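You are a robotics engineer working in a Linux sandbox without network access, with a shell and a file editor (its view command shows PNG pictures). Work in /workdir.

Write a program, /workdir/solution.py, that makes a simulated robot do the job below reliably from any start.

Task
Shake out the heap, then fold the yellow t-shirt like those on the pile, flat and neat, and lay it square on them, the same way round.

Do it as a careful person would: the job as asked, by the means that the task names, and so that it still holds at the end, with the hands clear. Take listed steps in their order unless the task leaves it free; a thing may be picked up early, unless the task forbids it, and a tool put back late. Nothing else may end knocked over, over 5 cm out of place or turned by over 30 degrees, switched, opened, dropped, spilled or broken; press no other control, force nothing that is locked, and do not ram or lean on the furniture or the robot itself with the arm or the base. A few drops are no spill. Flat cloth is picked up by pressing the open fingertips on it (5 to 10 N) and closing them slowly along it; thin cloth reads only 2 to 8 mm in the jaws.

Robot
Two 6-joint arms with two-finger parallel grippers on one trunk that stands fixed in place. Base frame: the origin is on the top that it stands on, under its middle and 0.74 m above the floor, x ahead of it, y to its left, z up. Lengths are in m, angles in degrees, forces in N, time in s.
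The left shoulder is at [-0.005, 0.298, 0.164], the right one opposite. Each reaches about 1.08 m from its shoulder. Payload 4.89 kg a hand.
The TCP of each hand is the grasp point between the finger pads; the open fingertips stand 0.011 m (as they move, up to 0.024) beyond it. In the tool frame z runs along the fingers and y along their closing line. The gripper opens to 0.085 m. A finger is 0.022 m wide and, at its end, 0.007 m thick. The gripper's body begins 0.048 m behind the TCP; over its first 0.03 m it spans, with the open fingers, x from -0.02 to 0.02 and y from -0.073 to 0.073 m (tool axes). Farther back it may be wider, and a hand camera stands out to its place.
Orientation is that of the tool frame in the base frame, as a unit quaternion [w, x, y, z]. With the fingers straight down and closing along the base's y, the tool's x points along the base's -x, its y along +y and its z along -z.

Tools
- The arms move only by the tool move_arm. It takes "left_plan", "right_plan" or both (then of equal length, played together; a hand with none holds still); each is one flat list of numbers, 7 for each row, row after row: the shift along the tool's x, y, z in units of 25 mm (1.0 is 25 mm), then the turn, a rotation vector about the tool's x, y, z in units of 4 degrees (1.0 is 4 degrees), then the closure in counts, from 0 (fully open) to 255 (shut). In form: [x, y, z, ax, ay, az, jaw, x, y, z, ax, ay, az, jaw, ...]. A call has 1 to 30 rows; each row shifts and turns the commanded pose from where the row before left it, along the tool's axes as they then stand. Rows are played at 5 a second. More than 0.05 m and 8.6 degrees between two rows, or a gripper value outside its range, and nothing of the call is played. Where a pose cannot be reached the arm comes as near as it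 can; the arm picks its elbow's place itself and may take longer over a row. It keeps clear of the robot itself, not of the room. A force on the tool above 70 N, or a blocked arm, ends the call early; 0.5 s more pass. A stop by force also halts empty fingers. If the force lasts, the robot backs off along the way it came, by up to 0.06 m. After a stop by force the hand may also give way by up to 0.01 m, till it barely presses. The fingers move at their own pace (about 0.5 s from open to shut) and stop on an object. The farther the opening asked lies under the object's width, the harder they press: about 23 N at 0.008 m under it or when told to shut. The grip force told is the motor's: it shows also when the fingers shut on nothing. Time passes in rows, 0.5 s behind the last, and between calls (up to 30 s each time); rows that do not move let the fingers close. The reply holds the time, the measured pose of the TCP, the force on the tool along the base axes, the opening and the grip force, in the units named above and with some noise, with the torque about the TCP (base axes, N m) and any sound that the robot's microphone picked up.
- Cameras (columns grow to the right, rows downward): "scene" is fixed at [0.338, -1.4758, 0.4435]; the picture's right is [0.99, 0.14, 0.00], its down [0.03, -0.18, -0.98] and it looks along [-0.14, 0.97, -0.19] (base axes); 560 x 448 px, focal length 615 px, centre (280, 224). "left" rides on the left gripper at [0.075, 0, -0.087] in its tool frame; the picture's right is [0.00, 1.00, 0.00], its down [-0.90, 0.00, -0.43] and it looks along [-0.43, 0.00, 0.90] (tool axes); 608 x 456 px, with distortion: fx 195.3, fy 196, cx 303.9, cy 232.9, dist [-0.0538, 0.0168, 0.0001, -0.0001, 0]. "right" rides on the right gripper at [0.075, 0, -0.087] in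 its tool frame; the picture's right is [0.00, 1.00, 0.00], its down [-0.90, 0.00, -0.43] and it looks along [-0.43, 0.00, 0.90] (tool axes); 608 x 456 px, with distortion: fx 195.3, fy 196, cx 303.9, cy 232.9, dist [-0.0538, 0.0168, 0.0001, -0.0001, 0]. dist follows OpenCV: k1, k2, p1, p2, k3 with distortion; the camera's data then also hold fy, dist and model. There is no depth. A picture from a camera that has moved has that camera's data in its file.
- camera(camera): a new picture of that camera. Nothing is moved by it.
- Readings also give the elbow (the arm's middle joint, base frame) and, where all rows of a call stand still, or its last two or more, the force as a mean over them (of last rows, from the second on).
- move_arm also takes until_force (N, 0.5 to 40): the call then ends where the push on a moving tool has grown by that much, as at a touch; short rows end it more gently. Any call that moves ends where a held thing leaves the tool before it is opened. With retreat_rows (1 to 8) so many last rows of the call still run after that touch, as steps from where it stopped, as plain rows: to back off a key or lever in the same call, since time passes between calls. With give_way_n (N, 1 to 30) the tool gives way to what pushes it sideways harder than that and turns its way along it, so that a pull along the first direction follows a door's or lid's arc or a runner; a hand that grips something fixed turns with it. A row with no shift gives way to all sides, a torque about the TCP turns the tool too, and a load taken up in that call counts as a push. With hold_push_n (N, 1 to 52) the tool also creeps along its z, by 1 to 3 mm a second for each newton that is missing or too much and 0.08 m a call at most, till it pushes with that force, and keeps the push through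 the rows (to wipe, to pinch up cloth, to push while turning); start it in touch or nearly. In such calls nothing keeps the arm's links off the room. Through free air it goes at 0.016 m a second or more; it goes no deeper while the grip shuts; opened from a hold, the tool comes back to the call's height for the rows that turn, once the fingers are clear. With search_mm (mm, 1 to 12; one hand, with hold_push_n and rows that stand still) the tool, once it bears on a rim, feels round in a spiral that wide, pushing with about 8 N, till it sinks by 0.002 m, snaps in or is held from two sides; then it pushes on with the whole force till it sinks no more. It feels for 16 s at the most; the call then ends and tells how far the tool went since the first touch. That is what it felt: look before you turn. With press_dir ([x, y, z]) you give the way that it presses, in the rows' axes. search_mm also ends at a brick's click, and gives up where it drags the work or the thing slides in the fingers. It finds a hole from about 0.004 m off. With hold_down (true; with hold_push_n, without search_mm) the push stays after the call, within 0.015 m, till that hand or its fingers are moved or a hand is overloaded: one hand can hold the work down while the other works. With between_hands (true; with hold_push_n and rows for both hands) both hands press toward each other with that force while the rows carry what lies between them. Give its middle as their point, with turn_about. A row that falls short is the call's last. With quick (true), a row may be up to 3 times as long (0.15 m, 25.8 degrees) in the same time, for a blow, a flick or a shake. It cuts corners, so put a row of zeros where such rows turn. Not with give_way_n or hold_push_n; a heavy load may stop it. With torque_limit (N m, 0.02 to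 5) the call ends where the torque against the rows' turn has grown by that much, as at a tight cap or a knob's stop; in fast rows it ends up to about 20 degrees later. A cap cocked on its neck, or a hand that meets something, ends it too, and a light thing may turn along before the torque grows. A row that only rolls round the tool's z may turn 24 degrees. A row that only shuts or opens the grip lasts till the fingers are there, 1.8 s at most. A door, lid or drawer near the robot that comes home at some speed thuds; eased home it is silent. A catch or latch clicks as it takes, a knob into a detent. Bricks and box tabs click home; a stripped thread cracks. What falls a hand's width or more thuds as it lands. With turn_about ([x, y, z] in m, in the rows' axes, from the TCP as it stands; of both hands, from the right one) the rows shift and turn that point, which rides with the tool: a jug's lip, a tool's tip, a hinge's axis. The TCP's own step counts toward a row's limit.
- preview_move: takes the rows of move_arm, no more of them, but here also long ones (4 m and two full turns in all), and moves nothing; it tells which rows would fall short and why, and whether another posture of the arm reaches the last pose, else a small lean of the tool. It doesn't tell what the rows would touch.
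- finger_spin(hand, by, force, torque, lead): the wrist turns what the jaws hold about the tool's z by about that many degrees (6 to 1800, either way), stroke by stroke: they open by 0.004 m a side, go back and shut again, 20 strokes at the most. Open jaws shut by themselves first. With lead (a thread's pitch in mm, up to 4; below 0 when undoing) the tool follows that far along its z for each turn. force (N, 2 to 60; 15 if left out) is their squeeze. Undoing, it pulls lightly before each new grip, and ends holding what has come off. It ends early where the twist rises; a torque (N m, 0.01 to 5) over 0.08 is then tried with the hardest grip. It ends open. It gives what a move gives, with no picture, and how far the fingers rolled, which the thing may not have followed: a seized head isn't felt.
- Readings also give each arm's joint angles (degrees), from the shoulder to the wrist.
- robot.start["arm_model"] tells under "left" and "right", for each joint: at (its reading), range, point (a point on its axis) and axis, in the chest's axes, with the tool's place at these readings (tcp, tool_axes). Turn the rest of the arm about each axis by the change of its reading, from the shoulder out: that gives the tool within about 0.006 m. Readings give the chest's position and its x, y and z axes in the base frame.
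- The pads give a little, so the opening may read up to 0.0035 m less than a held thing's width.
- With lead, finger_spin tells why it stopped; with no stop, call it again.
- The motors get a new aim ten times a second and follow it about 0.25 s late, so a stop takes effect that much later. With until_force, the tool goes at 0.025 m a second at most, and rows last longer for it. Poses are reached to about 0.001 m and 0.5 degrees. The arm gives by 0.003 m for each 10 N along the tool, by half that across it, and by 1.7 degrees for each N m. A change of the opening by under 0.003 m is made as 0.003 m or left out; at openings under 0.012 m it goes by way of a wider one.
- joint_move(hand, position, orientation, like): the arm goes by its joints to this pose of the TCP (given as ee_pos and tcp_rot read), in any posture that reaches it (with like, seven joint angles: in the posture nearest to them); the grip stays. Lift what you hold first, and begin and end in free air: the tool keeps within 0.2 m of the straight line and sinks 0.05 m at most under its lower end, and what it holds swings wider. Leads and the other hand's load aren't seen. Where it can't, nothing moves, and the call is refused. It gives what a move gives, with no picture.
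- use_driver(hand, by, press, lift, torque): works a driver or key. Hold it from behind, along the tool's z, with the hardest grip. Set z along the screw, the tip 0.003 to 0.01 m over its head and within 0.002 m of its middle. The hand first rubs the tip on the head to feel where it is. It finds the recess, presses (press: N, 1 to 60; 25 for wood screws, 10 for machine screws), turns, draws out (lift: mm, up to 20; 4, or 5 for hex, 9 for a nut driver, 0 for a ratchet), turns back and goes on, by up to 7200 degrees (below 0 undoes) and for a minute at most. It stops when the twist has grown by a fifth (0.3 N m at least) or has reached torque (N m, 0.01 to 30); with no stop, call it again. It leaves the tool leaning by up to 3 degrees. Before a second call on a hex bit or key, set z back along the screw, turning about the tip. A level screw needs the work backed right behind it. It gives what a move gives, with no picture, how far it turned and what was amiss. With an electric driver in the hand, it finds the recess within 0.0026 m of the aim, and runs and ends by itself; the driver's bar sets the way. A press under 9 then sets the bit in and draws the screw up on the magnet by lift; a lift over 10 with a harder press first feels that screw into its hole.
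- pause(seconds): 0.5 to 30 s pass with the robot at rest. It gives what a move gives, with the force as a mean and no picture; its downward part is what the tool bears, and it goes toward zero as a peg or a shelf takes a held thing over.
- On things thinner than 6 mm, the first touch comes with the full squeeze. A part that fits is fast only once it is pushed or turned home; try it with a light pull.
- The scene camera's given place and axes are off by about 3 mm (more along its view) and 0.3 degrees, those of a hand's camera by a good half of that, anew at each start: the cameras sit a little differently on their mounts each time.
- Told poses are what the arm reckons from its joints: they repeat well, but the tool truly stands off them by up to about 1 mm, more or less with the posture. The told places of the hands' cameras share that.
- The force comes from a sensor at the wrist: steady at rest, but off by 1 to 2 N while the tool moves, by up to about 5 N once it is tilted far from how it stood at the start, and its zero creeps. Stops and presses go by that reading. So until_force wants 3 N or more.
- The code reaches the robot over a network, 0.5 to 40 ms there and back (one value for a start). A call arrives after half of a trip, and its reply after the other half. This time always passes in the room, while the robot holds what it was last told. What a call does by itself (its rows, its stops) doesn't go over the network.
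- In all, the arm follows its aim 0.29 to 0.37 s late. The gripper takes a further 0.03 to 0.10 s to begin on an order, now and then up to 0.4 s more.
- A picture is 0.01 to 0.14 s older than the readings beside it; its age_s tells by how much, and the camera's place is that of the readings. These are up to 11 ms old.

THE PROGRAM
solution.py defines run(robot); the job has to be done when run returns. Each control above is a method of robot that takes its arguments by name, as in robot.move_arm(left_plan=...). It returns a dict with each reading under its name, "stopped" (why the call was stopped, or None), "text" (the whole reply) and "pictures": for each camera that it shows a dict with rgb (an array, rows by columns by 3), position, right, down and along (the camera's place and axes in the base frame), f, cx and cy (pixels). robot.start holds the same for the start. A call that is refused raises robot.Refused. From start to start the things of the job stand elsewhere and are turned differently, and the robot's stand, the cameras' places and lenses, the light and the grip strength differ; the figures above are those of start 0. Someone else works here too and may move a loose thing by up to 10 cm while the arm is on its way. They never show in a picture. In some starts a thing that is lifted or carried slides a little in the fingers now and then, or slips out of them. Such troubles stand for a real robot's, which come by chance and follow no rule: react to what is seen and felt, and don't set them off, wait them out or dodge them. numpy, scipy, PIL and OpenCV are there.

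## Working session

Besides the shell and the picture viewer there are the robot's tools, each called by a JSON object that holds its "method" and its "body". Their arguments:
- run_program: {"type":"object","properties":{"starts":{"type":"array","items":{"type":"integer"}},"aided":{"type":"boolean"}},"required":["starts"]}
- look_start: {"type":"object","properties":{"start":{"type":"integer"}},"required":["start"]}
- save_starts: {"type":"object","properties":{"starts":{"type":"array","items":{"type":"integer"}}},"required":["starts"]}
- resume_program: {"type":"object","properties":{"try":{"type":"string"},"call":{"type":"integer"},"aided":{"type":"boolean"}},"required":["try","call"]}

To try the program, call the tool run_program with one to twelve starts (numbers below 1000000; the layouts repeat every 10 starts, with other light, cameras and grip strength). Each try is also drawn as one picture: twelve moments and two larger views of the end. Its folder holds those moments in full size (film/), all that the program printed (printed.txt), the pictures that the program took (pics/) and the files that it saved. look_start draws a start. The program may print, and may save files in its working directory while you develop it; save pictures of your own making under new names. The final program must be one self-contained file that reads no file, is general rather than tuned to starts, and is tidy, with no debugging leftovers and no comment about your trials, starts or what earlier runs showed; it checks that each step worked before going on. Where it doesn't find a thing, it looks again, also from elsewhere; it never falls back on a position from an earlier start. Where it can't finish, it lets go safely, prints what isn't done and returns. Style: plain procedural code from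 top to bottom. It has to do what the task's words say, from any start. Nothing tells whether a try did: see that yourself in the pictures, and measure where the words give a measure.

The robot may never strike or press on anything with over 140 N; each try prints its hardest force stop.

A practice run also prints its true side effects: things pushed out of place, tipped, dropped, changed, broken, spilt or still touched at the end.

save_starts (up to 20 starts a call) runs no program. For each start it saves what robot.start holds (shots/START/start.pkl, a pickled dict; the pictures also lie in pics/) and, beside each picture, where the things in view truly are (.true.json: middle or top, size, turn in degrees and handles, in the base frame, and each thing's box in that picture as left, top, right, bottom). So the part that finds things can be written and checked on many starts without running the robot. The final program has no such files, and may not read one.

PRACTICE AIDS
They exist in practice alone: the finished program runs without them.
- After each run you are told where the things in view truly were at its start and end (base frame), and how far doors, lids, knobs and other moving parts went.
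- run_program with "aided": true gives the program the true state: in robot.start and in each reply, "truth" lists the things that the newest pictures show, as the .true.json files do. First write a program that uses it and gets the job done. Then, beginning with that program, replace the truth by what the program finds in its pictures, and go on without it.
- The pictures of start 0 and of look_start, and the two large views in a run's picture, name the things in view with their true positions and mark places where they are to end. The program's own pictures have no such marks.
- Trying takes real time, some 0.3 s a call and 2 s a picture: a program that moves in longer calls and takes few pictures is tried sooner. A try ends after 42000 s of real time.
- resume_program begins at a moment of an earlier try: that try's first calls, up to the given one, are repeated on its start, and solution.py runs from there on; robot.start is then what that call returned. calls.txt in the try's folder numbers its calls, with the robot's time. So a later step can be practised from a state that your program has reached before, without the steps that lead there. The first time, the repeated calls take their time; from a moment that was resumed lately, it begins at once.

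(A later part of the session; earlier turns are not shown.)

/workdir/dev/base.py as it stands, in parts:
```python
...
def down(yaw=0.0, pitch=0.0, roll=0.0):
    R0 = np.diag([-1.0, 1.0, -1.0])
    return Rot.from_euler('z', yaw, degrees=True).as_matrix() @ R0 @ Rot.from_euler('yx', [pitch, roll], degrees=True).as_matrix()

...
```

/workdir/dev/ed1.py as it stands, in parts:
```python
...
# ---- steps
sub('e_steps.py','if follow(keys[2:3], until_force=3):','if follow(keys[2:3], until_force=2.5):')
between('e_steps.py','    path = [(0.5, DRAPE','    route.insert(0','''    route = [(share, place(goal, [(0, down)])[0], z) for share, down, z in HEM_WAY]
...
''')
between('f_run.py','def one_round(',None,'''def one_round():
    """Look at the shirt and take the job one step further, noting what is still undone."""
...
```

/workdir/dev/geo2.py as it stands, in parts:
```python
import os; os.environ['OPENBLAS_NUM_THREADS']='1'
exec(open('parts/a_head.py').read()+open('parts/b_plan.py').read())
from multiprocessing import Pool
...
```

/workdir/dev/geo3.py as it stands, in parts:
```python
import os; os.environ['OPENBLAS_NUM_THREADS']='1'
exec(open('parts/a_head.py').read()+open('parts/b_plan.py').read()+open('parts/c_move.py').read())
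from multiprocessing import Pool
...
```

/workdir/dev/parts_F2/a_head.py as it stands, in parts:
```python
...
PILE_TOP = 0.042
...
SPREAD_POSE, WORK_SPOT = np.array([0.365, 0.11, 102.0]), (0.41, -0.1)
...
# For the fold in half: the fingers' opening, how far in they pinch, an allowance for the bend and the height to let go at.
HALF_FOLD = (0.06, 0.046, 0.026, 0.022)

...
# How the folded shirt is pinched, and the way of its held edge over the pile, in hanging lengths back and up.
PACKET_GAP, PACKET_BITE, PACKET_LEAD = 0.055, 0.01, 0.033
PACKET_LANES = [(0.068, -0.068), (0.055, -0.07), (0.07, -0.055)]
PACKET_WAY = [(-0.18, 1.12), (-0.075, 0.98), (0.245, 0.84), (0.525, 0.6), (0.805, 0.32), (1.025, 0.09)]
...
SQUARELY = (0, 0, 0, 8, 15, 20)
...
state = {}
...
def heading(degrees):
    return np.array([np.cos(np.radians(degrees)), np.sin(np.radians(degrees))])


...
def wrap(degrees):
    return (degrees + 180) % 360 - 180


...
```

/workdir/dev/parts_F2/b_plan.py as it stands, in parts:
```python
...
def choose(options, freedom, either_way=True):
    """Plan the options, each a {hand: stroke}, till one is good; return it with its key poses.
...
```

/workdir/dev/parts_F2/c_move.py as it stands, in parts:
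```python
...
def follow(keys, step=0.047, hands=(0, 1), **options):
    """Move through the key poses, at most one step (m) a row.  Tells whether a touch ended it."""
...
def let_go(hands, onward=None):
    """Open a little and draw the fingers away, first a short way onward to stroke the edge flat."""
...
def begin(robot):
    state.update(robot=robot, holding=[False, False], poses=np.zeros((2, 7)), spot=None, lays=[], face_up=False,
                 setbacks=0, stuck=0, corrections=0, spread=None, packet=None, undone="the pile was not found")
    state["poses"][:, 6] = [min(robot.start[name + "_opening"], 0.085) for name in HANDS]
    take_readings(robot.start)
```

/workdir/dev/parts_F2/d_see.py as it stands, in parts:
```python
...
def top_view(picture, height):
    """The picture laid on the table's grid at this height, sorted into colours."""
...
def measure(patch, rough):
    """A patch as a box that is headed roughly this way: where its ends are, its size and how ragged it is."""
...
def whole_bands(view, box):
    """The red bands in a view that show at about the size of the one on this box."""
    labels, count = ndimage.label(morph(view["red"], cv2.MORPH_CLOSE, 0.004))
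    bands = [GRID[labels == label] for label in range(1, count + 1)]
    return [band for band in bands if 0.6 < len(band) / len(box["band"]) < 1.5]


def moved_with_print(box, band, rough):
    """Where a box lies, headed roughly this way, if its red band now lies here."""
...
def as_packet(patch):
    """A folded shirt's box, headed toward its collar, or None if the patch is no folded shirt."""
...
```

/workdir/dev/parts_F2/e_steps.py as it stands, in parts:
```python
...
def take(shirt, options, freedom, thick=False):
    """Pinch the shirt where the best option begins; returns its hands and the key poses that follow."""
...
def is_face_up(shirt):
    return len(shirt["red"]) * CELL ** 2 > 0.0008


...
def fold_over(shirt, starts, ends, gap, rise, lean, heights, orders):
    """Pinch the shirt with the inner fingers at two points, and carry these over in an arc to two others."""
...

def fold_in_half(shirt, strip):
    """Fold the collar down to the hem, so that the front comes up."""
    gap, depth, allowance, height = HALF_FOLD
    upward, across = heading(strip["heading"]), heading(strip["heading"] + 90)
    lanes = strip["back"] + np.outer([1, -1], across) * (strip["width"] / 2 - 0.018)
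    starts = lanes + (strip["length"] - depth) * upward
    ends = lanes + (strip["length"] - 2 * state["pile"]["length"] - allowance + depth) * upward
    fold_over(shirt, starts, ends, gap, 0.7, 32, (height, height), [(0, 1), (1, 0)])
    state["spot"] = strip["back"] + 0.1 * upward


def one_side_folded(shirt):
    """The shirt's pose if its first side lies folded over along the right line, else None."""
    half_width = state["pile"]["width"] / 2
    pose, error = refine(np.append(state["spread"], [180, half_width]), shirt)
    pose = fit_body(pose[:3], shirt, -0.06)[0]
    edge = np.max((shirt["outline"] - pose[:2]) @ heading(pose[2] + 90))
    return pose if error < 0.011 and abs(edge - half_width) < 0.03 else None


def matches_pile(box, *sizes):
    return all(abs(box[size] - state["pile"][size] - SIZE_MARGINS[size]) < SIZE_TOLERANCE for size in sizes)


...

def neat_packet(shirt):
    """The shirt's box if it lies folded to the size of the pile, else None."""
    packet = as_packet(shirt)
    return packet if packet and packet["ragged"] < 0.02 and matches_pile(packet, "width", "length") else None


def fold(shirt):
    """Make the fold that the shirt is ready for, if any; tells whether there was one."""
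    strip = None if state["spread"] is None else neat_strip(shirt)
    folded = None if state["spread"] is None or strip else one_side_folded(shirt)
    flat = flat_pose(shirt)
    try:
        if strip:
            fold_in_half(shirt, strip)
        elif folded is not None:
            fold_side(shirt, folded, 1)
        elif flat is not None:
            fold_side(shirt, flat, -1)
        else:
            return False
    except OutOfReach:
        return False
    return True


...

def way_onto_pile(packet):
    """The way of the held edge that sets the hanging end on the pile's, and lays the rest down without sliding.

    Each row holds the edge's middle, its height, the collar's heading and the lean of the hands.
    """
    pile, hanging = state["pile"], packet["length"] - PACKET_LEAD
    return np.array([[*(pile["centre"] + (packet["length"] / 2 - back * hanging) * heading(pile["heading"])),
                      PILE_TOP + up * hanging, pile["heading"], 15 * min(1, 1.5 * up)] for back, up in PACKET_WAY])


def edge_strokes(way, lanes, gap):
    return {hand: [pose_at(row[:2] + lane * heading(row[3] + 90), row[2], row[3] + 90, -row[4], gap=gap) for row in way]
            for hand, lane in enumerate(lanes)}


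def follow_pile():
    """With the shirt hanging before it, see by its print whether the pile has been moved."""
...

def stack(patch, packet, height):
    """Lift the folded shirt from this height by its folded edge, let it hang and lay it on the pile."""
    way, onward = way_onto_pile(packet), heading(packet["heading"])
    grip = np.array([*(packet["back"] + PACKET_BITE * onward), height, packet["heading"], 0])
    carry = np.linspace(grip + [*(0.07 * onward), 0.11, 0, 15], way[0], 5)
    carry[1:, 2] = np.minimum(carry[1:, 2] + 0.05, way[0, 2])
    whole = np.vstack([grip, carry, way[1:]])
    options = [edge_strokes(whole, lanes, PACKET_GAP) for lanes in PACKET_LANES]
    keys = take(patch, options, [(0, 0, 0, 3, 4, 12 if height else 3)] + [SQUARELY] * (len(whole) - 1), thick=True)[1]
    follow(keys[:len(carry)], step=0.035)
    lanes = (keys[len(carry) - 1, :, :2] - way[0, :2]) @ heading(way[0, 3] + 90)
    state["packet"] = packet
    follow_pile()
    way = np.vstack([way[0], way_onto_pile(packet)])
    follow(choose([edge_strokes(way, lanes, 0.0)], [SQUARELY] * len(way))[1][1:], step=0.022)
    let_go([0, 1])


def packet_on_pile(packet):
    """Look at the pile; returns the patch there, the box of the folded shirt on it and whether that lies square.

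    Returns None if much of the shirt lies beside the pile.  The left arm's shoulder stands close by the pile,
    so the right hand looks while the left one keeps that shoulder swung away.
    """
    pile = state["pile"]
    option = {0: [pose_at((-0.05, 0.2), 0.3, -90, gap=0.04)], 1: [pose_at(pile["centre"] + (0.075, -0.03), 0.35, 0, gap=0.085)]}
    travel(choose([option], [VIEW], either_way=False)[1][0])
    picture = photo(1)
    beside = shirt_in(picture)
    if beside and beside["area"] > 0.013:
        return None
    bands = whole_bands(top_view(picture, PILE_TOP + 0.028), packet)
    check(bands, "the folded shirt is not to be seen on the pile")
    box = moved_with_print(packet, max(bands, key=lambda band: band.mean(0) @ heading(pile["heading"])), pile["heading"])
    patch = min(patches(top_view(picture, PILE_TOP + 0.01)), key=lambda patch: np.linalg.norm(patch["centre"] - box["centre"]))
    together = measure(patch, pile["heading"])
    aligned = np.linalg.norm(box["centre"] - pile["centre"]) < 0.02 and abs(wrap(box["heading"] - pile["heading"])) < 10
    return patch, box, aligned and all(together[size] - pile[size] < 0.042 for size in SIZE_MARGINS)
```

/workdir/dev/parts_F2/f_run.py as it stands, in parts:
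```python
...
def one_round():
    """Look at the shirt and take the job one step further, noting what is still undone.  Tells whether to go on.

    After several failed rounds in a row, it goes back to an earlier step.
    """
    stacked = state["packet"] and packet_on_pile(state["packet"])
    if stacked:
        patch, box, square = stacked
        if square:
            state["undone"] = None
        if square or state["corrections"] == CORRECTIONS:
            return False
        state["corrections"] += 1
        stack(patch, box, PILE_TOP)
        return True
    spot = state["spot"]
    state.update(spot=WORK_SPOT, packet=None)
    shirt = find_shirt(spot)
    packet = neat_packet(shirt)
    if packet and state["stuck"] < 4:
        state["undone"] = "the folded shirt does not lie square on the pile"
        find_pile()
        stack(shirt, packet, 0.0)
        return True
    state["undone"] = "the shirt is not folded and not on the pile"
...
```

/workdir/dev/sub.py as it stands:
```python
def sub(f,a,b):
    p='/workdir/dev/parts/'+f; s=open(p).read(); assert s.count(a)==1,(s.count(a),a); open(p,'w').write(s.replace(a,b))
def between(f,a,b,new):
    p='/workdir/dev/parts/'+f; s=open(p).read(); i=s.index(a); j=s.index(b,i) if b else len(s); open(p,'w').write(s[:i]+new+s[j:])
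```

View /tmp/a1.png

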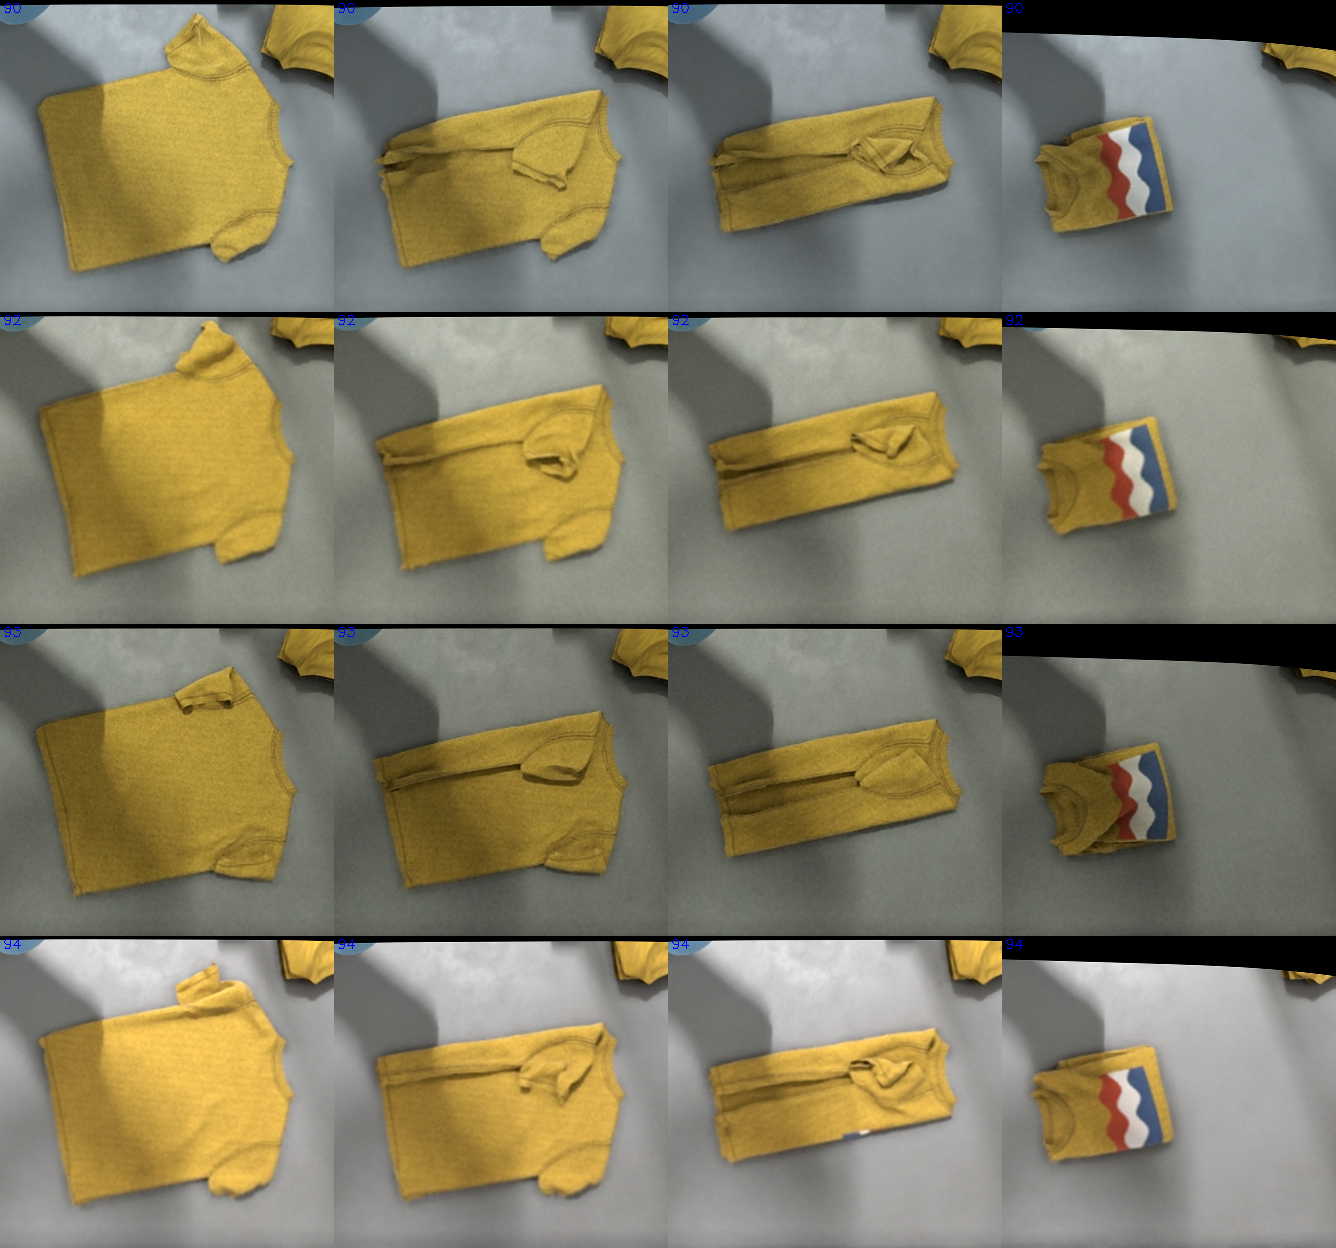

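View /tmp/a2.png

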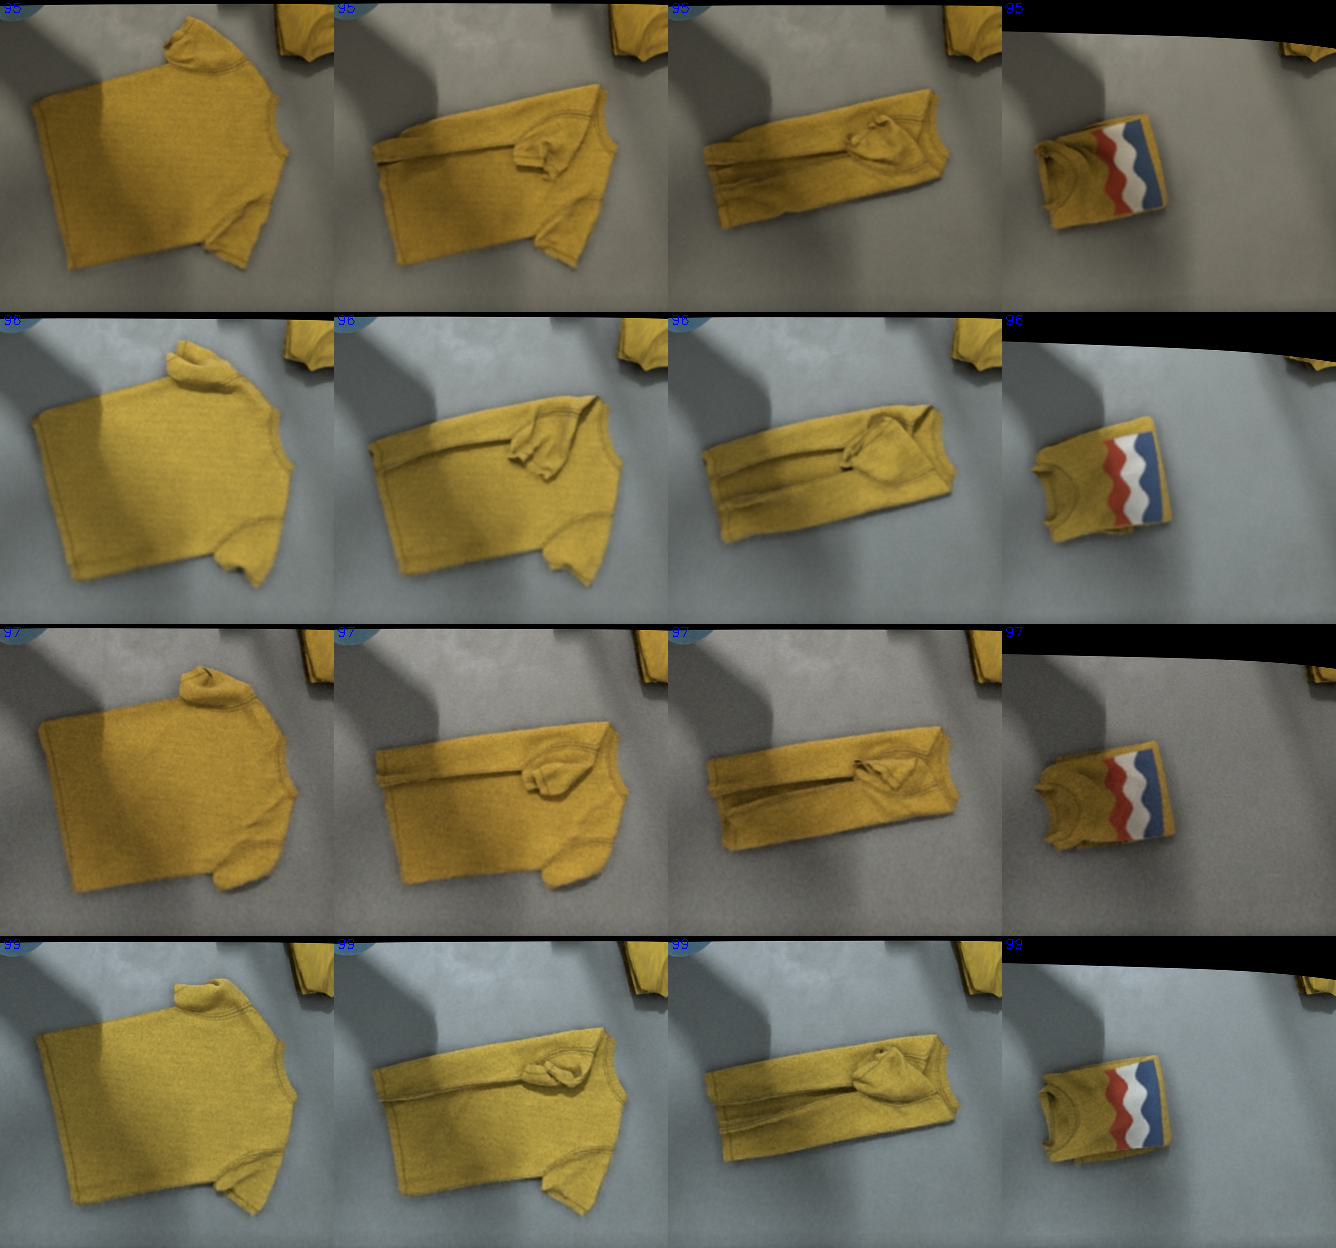

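```bash
cd /workdir/dev; ls ../runs | tr '\n' ' '; echo; for r in ../runs/018_* ../runs/017_*; do echo $r $(tail -1 $r/calls.txt | cut -c1-80); done; head -5 ../runs/018_start93/calls.txt | cut -c1-200; cat parts/b_plan.py
```

```text
002_start0 003_start0 004_start2 004_start9 005_start2 005_start5 005_start7 005_start9 006_start12 006_start13 006_start14 006_start15 006_start16 006_start17 006_start18 006_start19 006_start20 006_start21 006_start22 006_start23 007_start24 007_start25 007_start26 007_start27 007_start28 007_start29 007_start30 007_start31 007_start32 007_start33 007_start34 007_start35 008_start36 008_start37 008_start38 008_start39 008_start40 008_start41 009_start36 009_start37 009_start38 009_start39 009_start40 009_start41 010_start39 011_start24 011_start25 011_start26 011_start27 011_start28 011_start29 011_start30 011_start31 011_start32 011_start33 011_start38 011_start39 012_start42 012_start43 012_start44 012_start45 012_start46 012_start47 012_start48 012_start49 012_start50 012_start51 012_start52 012_start53 013_start20 013_start21 013_start22 013_start23 013_start24 013_start25 013_start26 013_start27 013_start28 013_start29 014_start54 014_start55 014_start56 014_start57 014_start58 014_start59 014_start60 014_start61 014_start62 014_start63 014_start64 014_start65 015_start20 015_start21 015_start22 015_start23 015_start24 015_start25 015_start26 015_start27 015_start28 015_start29 016_start66 016_start67 016_start68 016_start69 016_start70 016_start71 016_start72 016_start73 016_start74 016_start75 016_start76 016_start77 017_start78 017_start79 017_start80 017_start81 017_start82 017_start83 017_start84 017_start85 017_start86 017_start87 017_start88 017_start89 018_start100 018_start84 018_start90 018_start91 018_start92 018_start93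 018_start94 018_start95 018_start96 018_start97 018_start98 018_start99 
../runs/018_start100 91 214.5 s camera
../runs/018_start84 111 259.0 s camera
../runs/018_start90 89 205.2 s camera
../runs/018_start91 82 190.2 s camera
../runs/018_start92 121 293.4 s camera
../runs/018_start93 148 338.3 s camera
../runs/018_start94 160 397.0 s camera
../runs/018_start95 183 448.1 s camera
../runs/018_start96 80 197.4 s camera
../runs/018_start97 110 254.2 s camera
../runs/018_start98 331 755.2 s camera
../runs/018_start99 91 216.8 s camera
../runs/017_start78 149 372.1 s camera
../runs/017_start79 110 262.0 s camera
../runs/017_start80 80 186.2 s camera
../runs/017_start81 157 363.4 s camera
../runs/017_start82 194 456.4 s camera
../runs/017_start83 111 253.8 s camera
../runs/017_start84 25 43.3 s move_arm
../runs/017_start85 175 408.4 s camera
../runs/017_start86 130 318.5 s camera
../runs/017_start87 124 297.5 s camera
../runs/017_start88 137 327.9 s camera
../runs/017_start89 168 390.1 s camera
1 1.9 s move_arm
2 1.9 s camera
3 5.3 s move_arm
4 5.3 s camera
5 8.5 s move_arm


# ---------------------------------------------------------------- planning

def finger_reach(gap):
    """How far the fingertips stand beyond the TCP at this opening."""
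    return np.sqrt(0.0568 ** 2 - (gap / 2 - 0.0054) ** 2) - 0.0325


def tool_frame(poses):
    """TCP positions and rotation matrices of poses."""
    angles = poses[..., [3, 5, 4]].reshape(-1, 3)
    turn = Rotation.from_euler("ZYX", angles, degrees=True).as_matrix() @ FINGERS_DOWN
    turn = turn.reshape(poses.shape[:-1] + (3, 3))
    return poses[..., :3] - turn[..., 2] * finger_reach(poses[..., 6:]), turn


def arm_links(hand, poses):
    """The ends of an arm's links, and how far it is from the limits of its joints and of its roll."""
    tcp, turn = tool_frame(poses)
    x, y, z = turn[..., 0], turn[..., 1], turn[..., 2]
    base = np.array([0.06, 0.42 * SIDE[hand], 0.164]) + 0 * tcp
    wrist = tcp - 0.242 * z
    out = wrist - base
    radius = np.hypot(out[..., 0], out[..., 1])
    pan = np.arctan2(out[..., 1], out[..., 0]) + SIDE[hand] * np.arcsin(np.minimum(0.134 / radius, 1))
    inward = SIDE[hand] * np.stack([np.sin(pan), -np.cos(pan), 0 * pan], -1)
    crossed = SIDE[hand] * np.cross(inward, z)
    back = -unit(crossed)
    knuckle = wrist + 0.1 * back
    forearm_end = knuckle - 0.134 * inward
    span = np.linalg.norm(forearm_end - base, axis=-1, keepdims=True)
    way = (forearm_end - base) / span
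    along = (0.425 ** 2 - 0.392 ** 2 + span ** 2) / (2 * span)
    rise = np.sqrt(np.maximum(0.425 ** 2 - along ** 2, 0))
    elbow = base + way * along + rise * SIDE[hand] * np.cross(inward, way)
    spread, tips = (0.035 + 0.4 * poses[..., 6:]) * y, (0.002 + 0.5 * poses[..., 6:]) * y
    links = [(base * [1, 1, 0], base + 0.019 * UP), (base + 0.012 * inward, base + 0.14 * inward),
             (base + 0.139 * inward, elbow + 0.139 * inward), (elbow + 0.179 * inward, elbow + 0.023 * inward),
             (elbow, forearm_end), (forearm_end, forearm_end + 0.109 * inward), (knuckle + 0.031 * back, wrist),
             (wrist - 0.029 * z, tcp - 0.119 * z), (tcp + 0.079 * x - 0.1 * z, tcp + 0.06 * x - 0.11 * z),
             (tcp - 0.042 * x - 0.093 * z + 0.01 * y, tcp - 0.042 * x - 0.093 * z - 0.01 * y),
             (tcp - 0.064 * z + spread, tcp - 0.064 * z - spread), (tcp + 0.012 * z + tips, tcp + 0.012 * z - tips)]
    twist = np.degrees(pan) - poses[..., 3]
    spin = twist + wrap(np.degrees(np.arctan2(dot(np.cross(back, x), z), dot(back, x))) - twist)
    limits = [0.812 - span[..., 0], span[..., 0] - 0.15, radius - 0.135,
              0.3 * (np.linalg.norm(crossed, axis=-1) - 0.2), 0.003 * (175 - np.abs(spin)),
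              0.003 * (MOST_ROLL - np.abs(poses[..., 5]))]
    return np.stack([np.stack(link, -2) for link in links], -3), limits


def capsule_gaps(first, first_radii, second, second_radii):
    """For each capsule of the first set, the room between it and the second set."""
    u = first[..., :, None, 1, :] - first[..., :, None, 0, :]
    v = second[..., None, :, 1, :] - second[..., None, :, 0, :]
    w = first[..., :, None, 0, :] - second[..., None, :, 0, :]
    uu, uv, vv, uw, vw = dot(u, u), dot(u, v), dot(v, v), dot(u, w), dot(v, w)
    s = np.clip((uv * vw - vv * uw) / (uu * vv - uv * uv + 1e-12), 0, 1)
    t = np.clip((uv * s + vw) / vv, 0, 1)
    s = np.clip((uv * t - uw) / uu, 0, 1)
    between = w + u * s[..., None] - v * t[..., None]
    return (np.sqrt(dot(between, between)) - second_radii).min(-1) - first_radii


def clearances(poses):
    """Room left, in metres, to everything that limits a pair of poses; more is counted where less will do."""
    arms, room = [], []
    for hand in (0, 1):
        links, limits = arm_links(hand, poses[..., hand, :])
        arms.append(links)
        room += limits
        room.append(capsule_gaps(links[..., 2:, :, :], LINK_RADII[2:], MAST, MAST_RADII).min(-1) + 0.018)
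        room.append(capsule_gaps(links[..., 5:, :, :], LINK_RADII[5:], links[..., :3, :, :], LINK_RADII[:3]).min(-1) + 0.018)
        room.append((WALL_X + 0.01 - links[..., 0].max(-1) - LINK_RADII).min(-1))
        room.append((links[..., 2:-1, :, 2].min(-1) - LINK_RADII[2:-1]).min(-1) + 0.02)
    between = capsule_gaps(arms[0], LINK_RADII, arms[1], LINK_RADII) + 0.006
    return np.concatenate([np.stack(room, -1), between], -1)


def plan(keys, freedom):
    """Shift the key poses within their freedom till the path between them is clear.

    Returns the new keys, the least clearance and the cost.
    """
    keys, freedom = np.array(keys, float), np.array(freedom, float)
    size = np.abs(np.diff(keys, axis=0))[..., :6] / [0.06, 0.06, 0.06, 20, 12, 12]
    places = np.concatenate([[0]] + [i + np.linspace(0, 1, int(s.max()) + 2)[1:] for i, s in enumerate(size)])
    blend = np.maximum(1 - np.abs(places[:, None] - np.arange(len(keys))), 0)
    nudge = np.tile([0.001, 0.001, 0.001, 0.3, 0.3, 0.3], 2)
    probes = np.pad(np.vstack([np.zeros(12), np.diag(nudge)]).reshape(13, 1, 2, 6), [(0, 0)] * 3 + [(0, 1)])
    index = np.arange(len(keys))
    smooth = np.linalg.cholesky(0.8 ** np.abs(index[:, None] - index))
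    basis = np.einsum("kc,kj->kjc", freedom.reshape(-1, 12), smooth)
    weights = np.zeros((len(keys), 12))
    best = None
    for _ in range(14):
        shifted = keys.copy()
        shifted[..., :6] += np.einsum("kjc,jc->kc", basis, weights).reshape(-1, 2, 6)
        room = clearances(np.einsum("sk,khc->shc", blend, shifted) + probes)
        lack = np.maximum(ROOM - room[0], 0) / 0.003
        cost = (lack ** 2).sum() + (weights ** 2).sum()
        if best is None or cost < best[2]:
            best = shifted, room[0].min(), cost
        if not lack.any():
            break
        sample, item = np.nonzero(lack)
        slope = (room[1:, sample, item] - room[0, sample, item]).T / nudge / 0.003
        jacobian = np.einsum("mc,mk,kjc->mjc", slope, blend[sample], basis, optimize=True).reshape(len(sample), -1)
        normal = jacobian.T @ jacobian + 4 * np.eye(weights.size)
        step = np.linalg.solve(normal, jacobian.T @ lack[sample, item] - weights.ravel())
        weights += step.reshape(-1, 12) * 0.8 / max(0.8, np.abs(step).max())
    return best


def pose_at(point, z, yaw, lean=0.0, roll=0.0, gap=0.0):
    return np.array([point[0], point[1], z, yaw, lean, roll, gap])


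def parked(hand, visited=None):
    """A pose out of the way, and farther off if the other hand visits places near this arm's foot."""
    if visited is not None and np.linalg.norm(visited[:, :2] - [0.06, 0.42 * SIDE[hand]], axis=1).min() < 0.4:
        return pose_at((0.17, 0.84 * SIDE[hand]), 0.35, 30 * SIDE[hand], gap=0.04)
    return pose_at((0.42, 0.54 * SIDE[hand]), 0.28, -25 * SIDE[hand], gap=0.04)


def variants(hand, stroke):
    """The same stroke of the fingertips with the hand either way round, within the wrist's turn."""
    found = []
    for sign in (1, -1):
        poses = np.array(stroke)
        poses[:, 3] += 90 * (1 - sign)
        poses[:, 4:6] *= sign
        if state["holding"][hand]:
            poses[:, 3] += 360 * round((state["poses"][hand, 3] - poses[0, 3]) / 360)
            if abs(poses[0, 3] - state["poses"][hand, 3]) <= 90:
                poses[0] = state["poses"][hand]
                return [poses]
        else:
            middle = (poses[:, 3].max() + poses[:, 3].min()) / 2 + 45 * SIDE[hand]
            poses[:, 3] += wrap(middle) - middle
            found.append(poses)
    return found


def choose(options, freedom, either_way=True):
    """Plan the options, each a {hand: stroke}, till one is good; return it with its key poses.

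    A hand without a stroke keeps out of the way, or stays where it is if it holds the shirt.
    """
    best = None
    for option in options:
        strokes, allowed = [], []
        for hand in (0, 1):
            if hand in option:
                strokes.append(variants(hand, option[hand]) if either_way else [option[hand]])
                allowed.append([FIXED if state["holding"][hand] else freedom[0]] + freedom[1:])
            elif state["holding"][hand]:
                strokes.append([[state["poses"][hand]] * len(freedom)])
                allowed.append([FIXED] * len(freedom))
            else:
                strokes.append([[parked(hand, np.array(option[1 - hand]))] * len(freedom)])
                allowed.append([FREE] * len(freedom))
        for left, right in itertools.product(*strokes):
            keys, room, cost = plan(np.stack([left, right], 1), np.stack(allowed, 1))
            if best is None or cost < best[0]:
                best = cost, room, option, keys
        if best[0] < 8:
            break
    if best is None or best[1] < 0.02:
        raise OutOfReach("the hands cannot get there")
    return best[2], best[3]
```

```bash
cd /workdir/dev; cat sub.py; diff -r parts parts_F2 && echo same; for s in 91 96 90 99 100; do echo == $s; ls ../runs/018_start$s/pics | grep png | tr '\n' ' ' | sed 's/.png//g'; echo; tail -32 ../runs/018_start$s/calls.txt | awk '{printf "%s:%s:%s ", $1,$2,substr($4,1,1)}'; echo; done
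```

```text
def sub(f,a,b):
    p='/workdir/dev/parts/'+f; s=open(p).read(); assert s.count(a)==1,(s.count(a),a); open(p,'w').write(s.replace(a,b))
def between(f,a,b,new):
    p='/workdir/dev/parts/'+f; s=open(p).read(); i=s.index(a); j=s.index(b,i) if b else len(s); open(p,'w').write(s[:i]+new+s[j:])
same
== 91
000_left 000_right 000_scene 002_left 004_left 007_left 016_right 020_right 028_left 031_left 042_left 045_left 059_left 061_left 070_left 072_left 080_left 082_left 090_left 092_left 094_left 100_right 105_right 
51:122.6:m 52:125.5:m 53:125.5:c 54:129.0:m 55:129.0:c 56:130.6:m 57:136.8:m 58:141.6:m 59:143.5:m 60:146.0:m 61:146.0:c 62:150.7:m 63:150.7:c 64:152.3:m 65:154.5:m 66:159.4:m 67:161.3:m 68:164.7:m 69:164.7:c 70:167.0:m 71:167.0:c 72:171.1:m 73:171.1:c 74:172.4:m 75:174.4:m 76:176.7:m 77:181.6:m 78:181.6:c 79:186.0:m 80:188.1:m 81:190.2:m 82:190.2:c 
== 96
000_left 000_right 000_scene 002_left 005_left 007_left 017_right 021_right 029_left 032_left 043_left 046_left 057_left 059_left 068_left 070_left 078_left 080_left 088_left 090_left 092_left 098_right 103_right 
49:126.5:m 50:128.8:m 51:128.8:c 52:131.2:m 53:131.2:c 54:132.8:m 55:139.2:m 56:143.1:m 57:144.9:m 58:147.4:m 59:147.5:c 60:151.9:m 61:151.9:c 62:153.5:m 63:159.5:m 64:165.2:m 65:167.1:m 66:169.2:m 67:169.3:c 68:172.4:m 69:172.4:c 70:177.4:m 71:177.4:c 72:178.9:m 73:181.0:m 74:183.2:m 75:188.0:m 76:188.1:c 77:192.5:m 78:195.4:m 79:197.4:m 80:197.4:c 
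== 90
000_left 000_right 000_scene 002_left 004_left 007_left 016_right 020_right 028_left 032_left 040_right 043_right 054_left 057_left 068_left 070_left 078_left 080_left 088_left 091_left 098_left 100_left 103_left 109_right 113_right 
58:139.5:m 59:141.6:m 60:141.6:c 61:144.4:m 62:144.4:c 63:146.0:m 64:152.5:m 65:156.2:m 66:158.2:m 67:160.7:m 68:160.7:c 69:165.3:m 70:165.3:c 71:166.9:m 72:169.2:m 73:174.2:m 74:176.2:m 75:179.6:m 76:179.6:c 77:182.0:m 78:182.0:c 79:186.1:m 80:186.1:c 81:187.5:m 82:189.6:m 83:191.9:m 84:196.5:m 85:196.5:c 86:200.8:m 87:202.9:m 88:205.2:m 89:205.2:c 
== 99
000_left 000_right 000_scene 002_left 005_left 008_left 017_right 021_right 029_left 032_left 043_left 047_left 059_left 062_left 073_left 075_left 083_left 085_left 093_left 096_left 103_left 105_left 108_left 114_right 118_right 
60:146.0:m 61:148.2:m 62:148.2:c 63:151.0:m 64:151.0:c 65:152.5:m 66:158.7:m 67:162.7:m 68:165.4:m 69:167.8:m 70:167.9:c 71:172.4:m 72:172.4:c 73:173.9:m 74:180.2:m 75:185.2:m 76:187.1:m 77:190.5:m 78:190.5:c 79:192.9:m 80:192.9:c 81:197.2:m 82:197.2:c 83:198.3:m 84:200.5:m 85:202.7:m 86:207.9:m 87:207.9:c 88:212.3:m 89:214.4:m 90:216.8:m 91:216.8:c 
== 100
000_left 000_right 000_scene 002_left 005_left 007_left 017_right 021_right 029_left 033_left 041_right 044_right 055_left 058_left 071_left 073_left 081_left 083_left 091_left 093_left 101_left 103_left 105_left 111_right 116_right 
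60:142.8:m 61:145.0:m 62:145.1:c 63:148.4:m 64:148.5:c 65:150.0:m 66:156.4:m 67:160.7:m 68:162.6:m 69:165.1:m 70:165.1:c 71:170.3:m 72:170.4:c 73:171.9:m 74:177.9:m 75:183.0:m 76:185.0:m 77:189.2:m 78:189.3:c 79:191.7:m 80:191.8:c 81:196.0:m 82:196.1:c 83:197.4:m 84:199.5:m 85:201.8:m 86:206.2:m 87:206.2:c 88:210.5:m 89:212.6:m 90:214.4:m 91:214.5:c 
```

```bash
cd /workdir/dev; cat > ed7.py <<'EOF'
from sub import *
between('e_steps.py','def fold_in_half(','def one_side_folded(','''def fold_in_half(shirt, strip):
    """Fold the hem up over the sleeves, along a line that gives the pile's length."""
    gap, depth, allowance, height = HALF_FOLD
    upward, across = heading(strip["heading"]), heading(strip["heading"] + 90)
    lanes = strip["back"] + np.outer([1, -1], across) * (strip["width"] / 2 - 0.018)
    line = strip["length"] - state["pile"]["length"] - allowance
    fold_over(shirt, lanes + depth * upward, lanes + (2 * line - depth) * upward, gap, 0.7, 32, (height, height), [(1, 0), (0, 1)])
    state["spot"] = strip["back"] + (line + 0.1) * upward


''')
between('e_steps.py','def neat_packet(','def fold(','''def neat_packet(shirt):
    """The shirt's box if it lies folded to the size of the pile, on either face, else None."""
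    packet = as_packet(shirt) if is_face_up(shirt) or state["spread"] is None else measure(shirt, state["spread"][2])
    neat = packet and packet["ragged"] < 0.02 and packet["fill"] > 0.85
    return packet if neat and matches_pile(packet, "width", "length") else None


''')
between('e_steps.py','def way_onto_pile(','def edge_strokes(','''def way_onto_pile(hanging):
    """The way of the held edge that sets the end of a shirt hanging this long on the pile's, and lays the rest down.

    Each row holds the edge's middle, its height, the collar's heading and the lean of the hands.
    """
    pile = state["pile"]
    return np.array([[*(pile["centre"] + (pile["length"] / 2 + COLLAR_LEAD - back * hanging) * heading(pile["heading"])),
                      PILE_TOP + up * hanging, pile["heading"], 15 * min(1, 1.5 * up)] for back, up in PACKET_WAY])


''')
between('e_steps.py','def stack(','def packet_on_pile(','''def stack(patch, packet, height):
    """Lift the folded shirt from this height by its folded edge, let it hang and lay it on the pile with its front up."""
    turn_over = not is_face_up(patch)
    hanging = packet["length"] - PACKET_LOSSES[turn_over]
    way, onward = way_onto_pile(hanging), heading(packet["heading"])
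    grip = np.array([*(packet["back"] + PACKET_BITE * onward), height, wrap(packet["heading"] + 180 * turn_over), 0])
    hung = np.array([*(grip[:2] + 0.13 * onward), way[0, 2], grip[3], 8])
    carry = np.vstack([grip + [*(0.07 * onward), 0.11, 0, 0], np.linspace(hung, way[0], 4)])
    whole = np.vstack([grip, carry, way[1:]])
    options = [edge_strokes(whole, lanes, PACKET_GAP) for lanes in PACKET_LANES]
    keys = take(patch, options, [(0, 0, 0, 3, 4, 12 if height else 3)] + [SQUARELY] * (len(whole) - 1), thick=True)[1]
    follow(keys[:len(carry)], step=0.035)
    lanes = (keys[len(carry) - 1, :, :2] - way[0, :2]) @ heading(way[0, 3] + 90)
    state["stacked"] = True
    follow_pile()
    way = np.vstack([way[0], way_onto_pile(hanging)])
    follow(choose([edge_strokes(way, lanes, 0.0)], [SQUARELY] * len(way))[1][1:], step=0.022)
    let_go([0, 1])


''')
sub('e_steps.py','def packet_on_pile(packet):','def packet_on_pile():')
sub('e_steps.py','whole_bands(top_view(picture, PILE_TOP + 0.028), packet)','whole_bands(top_view(picture, PILE_TOP + 0.028), pile)')
sub('e_steps.py','box = moved_with_print(packet, max','box = moved_with_print(pile, max')
sub('f_run.py','state["packet"] and packet_on_pile(state["packet"])','state["stacked"] and packet_on_pile()')
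sub('f_run.py','state.update(spot=WORK_SPOT, packet=None)','state.update(spot=WORK_SPOT, stacked=False)')
sub('c_move.py','spread=None, packet=None,','spread=None, stacked=False,')
sub('a_head.py','HALF_FOLD = (0.06, 0.046, 0.026, 0.022)','HALF_FOLD = (0.05, 0.028, 0.013, 0.022)')
sub('a_head.py','PACKET_GAP, PACKET_BITE, PACKET_LEAD = 0.055, 0.01, 0.033','PACKET_GAP, PACKET_BITE, PACKET_LOSSES, COLLAR_LEAD = 0.055, 0.01, (0.033, 0.018), 0.004')
EOF
python ed7.py; ./build.sh; cat ex.py; cat fuzz.py | head -80
```

```text
1201 ../solution.py
import sys; sys.path.insert(0,'/workdir/dev')
import mock
from mock import Mock, Cloth, rend, sheet, os, pickle
from multiprocessing import Pool
import glob, time
exec(''.join(open(f).read() for f in sorted(glob.glob('/workdir/dev/parts/[a-y]_*.py'))))
np.set_printoptions(precision=3,suppress=True,linewidth=200)
def setup(seed=0,flat=None,free=False,**kw):
    cl=Cloth(**kw)
    if flat: cl.flat(*flat)
    m=Mock(seed,cl,'keep' if flat else None)
    if free: m.say=lambda *a:0; m.free=True
    begin(m); return m,cl
"""fuzz.py parts seed count: steps of the program on shifted logged states, with ideal arms"""
import os; os.environ['OPENBLAS_NUM_THREADS']='1'; os.environ['OMP_NUM_THREADS']='1'
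import sys,glob,pickle,time,numpy as np,cv2,mock
from lv import load,logs
from scipy.spatial.transform import Rotation as Rot
from multiprocessing import Pool
np.set_printoptions(precision=3,suppress=True,linewidth=220)
class Done(BaseException): pass
H=('left','right')
class Ideal:
    class Refused(Exception): pass
    def __init__(s,g,reply):
        s.g=g; s.q={h:np.delete(np.array(reply[h+'_joint angles'],float),2) for h in H}; s.T={}
        for h in H:
            w,x,y,z=reply[h+'_tcp_rot']; s.T[h]=np.array(reply[h+'_ee_pos']),Rot.from_quat([x,y,z,w]).as_matrix()
        s.open={h:reply[h+'_opening'] for h in H}; s.start=s.reply(); s.worst={}; s.where=''
    def note(s,k,v):
        if k not in s.worst or v<s.worst[k][0]: s.worst[k]=(round(float(v),4),s.where)
    def reply(s):
        r=dict(stopped=None,clock=0,text='')
        for h in H:
            x,y,z,w=Rot.from_matrix(s.T[h][1]).as_quat(); r.update({h+'_ee_pos':s.T[h][0],h+'_tcp_rot':[w,x,y,z],h+'_opening':s.open[h],h+'_joint angles':np.insert(s.q[h],2,0)})
        return r
    def move_arm(s,**k):
        if k.get('until_force')==2.5 and s.rs.rand()<0.85:
            f=s.rs.rand()
            for h in H: k[h+'_plan']=(np.reshape(k[h+'_plan'],(-1,7))*([f]*6+[1])).ravel()
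            del k['until_force']; return dict(s.move_arm(**k),stopped='touch')
        for h in H:
            for row in np.reshape(k.get(h+'_plan',[]),(-1,7)):
                p,R=s.T[h]; p=p+R@row[:3]*0.025; R=R@mock.rotm(np.radians(row[3:6]*4)); s.T[h]=p,R
                q,e=mock.ik(h,p,R,s.q[h]); s.note('-ik',-e); s.note('-dq',-np.abs(q-s.q[h]).max()); s.note('q5',abs(np.sin(np.radians(q[4])))); s.q[h]=q; s.open[h]=max(0.004,0.085*(1-row[6]/255))
        return s.reply()
def states():
    f='/tmp/fuzz_states.pkl'
    if not os.path.exists(f):
        out=[]
        for run in sorted(os.listdir('/workdir/runs')):
            if run[:3] in('012','014','016'):
                L=[load(x) for x in logs(run,'look_*')]
                for i,d in enumerate(L):
                    if d['pile'] is not None and d['pic']['position'][2]>0.47: out.append((d["f"],i<2))
        pickle.dump(out,open(f,'wb'))
    return pickle.load(open(f,'rb'))
NAMES=['far','near','radius','sing','spin']
def one(job):
    parts,seed=job; rs=np.random.RandomState(seed); S=states(); first=rs.rand()<0.15; S=[x for x in S if x[1]==first]; f=S[rs.randint(len(S))][0]; d=load(f)
    g={}; exec(''.join(open(x).read() for x in sorted(glob.glob(parts+'/[a-f]_*.py'))),g); st=g['state']
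    if 'reply' not in d:
        d['reply']={}
        for i,h in enumerate(H):
            q=mock.MD[h][2].copy(); p0=np.array([*mock.fk(h,q)[0],0,0,0,d['poses'][i,6]])
            for t in np.linspace(0,1,20): p,R=g['tool_frame'](p0+t*(d['poses'][i]-p0)); q,e=mock.ik(h,p,R,q)
            if e>0.002: return None
            x,y,z,w=Rot.from_matrix(R).as_quat(); d['reply'].update({h+'_ee_pos':p,h+'_tcp_rot':[w,x,y,z],h+'_opening':max(0.004,d['poses'][i,6]),h+'_joint angles':np.insert(q,2,0)})
    m=Ideal(g,d['reply']); m.rs=rs; g['begin'](m); g['draw_pattern'](); st['holding']=[bool(d['poses'][h,6]==0 and g['has_cloth'](h)) for h in (0,1)]; st['poses'][:,6]=d['poses'][:,6]
    st['pile']=dict(d['pile']); st['pile'].setdefault('band',np.zeros((500,2))); shirt=g['shirt_in'](d['pic'])
    if not shirt: return None
    piv=st['poses'][st['holding'].index(True),:2] if any(st['holding']) else shirt['centre']
    a=rs.uniform(-180,180) if first else rs.randn()*(5 if rs.rand()<0.7 else 25); sh=rs.randn(2)*(0 if any(st['holding']) else 0.015 if rs.rand()<0.7 else 0.04)
    R=np.array([g['heading'](a),g['heading'](a+90)]); mv=lambda P:(P-piv)@R+piv+sh
    dist=g['sample'](shirt['distance'],((g['GRID'].reshape(-1,2)-piv-sh)@R.T+piv)).reshape(g['GRID'].shape[:2])
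    shirt=dict(shirt,distance=dist,**{k:mv(shirt[k]) for k in('points','outline','red','blue','centre')})
    if shirt['points'][:,0].max()>0.69: return None
    play=g['play']; stack=[]; rolls=[0,0]
    def p2(rows,hands,**o):
        rows=rows.copy()
        for h in (0,1):
            if h not in hands: rows[:,h]=st['poses'][h]
        m.where='/'.join(stack); c=g['clearances'](rows).min(0); n=(len(c)-12)//2
        for i,v in enumerate(c): m.note('arms' if i>=2*n else (NAMES+['roll']*(n-9)+['mast','self','wall','table'])[i%n],v)
        m.note('-roll',-np.abs(rows[:,:,5]).max()); m.note('-lean',-np.abs(rows[:,:,4]).max()); return play(rows,hands,**o)
    g['play']=p2; g['still_there']=lambda *a:True; g['follow_pile']=lambda:None; g['photo']=lambda h:None
    seen=[]
    def wrapped(name):
        fn=g[name]
        def w(*a,**k):
            stack.append(name); seen.append(name)
            try: return fn(*a,**k)
            finally: stack.pop()
```

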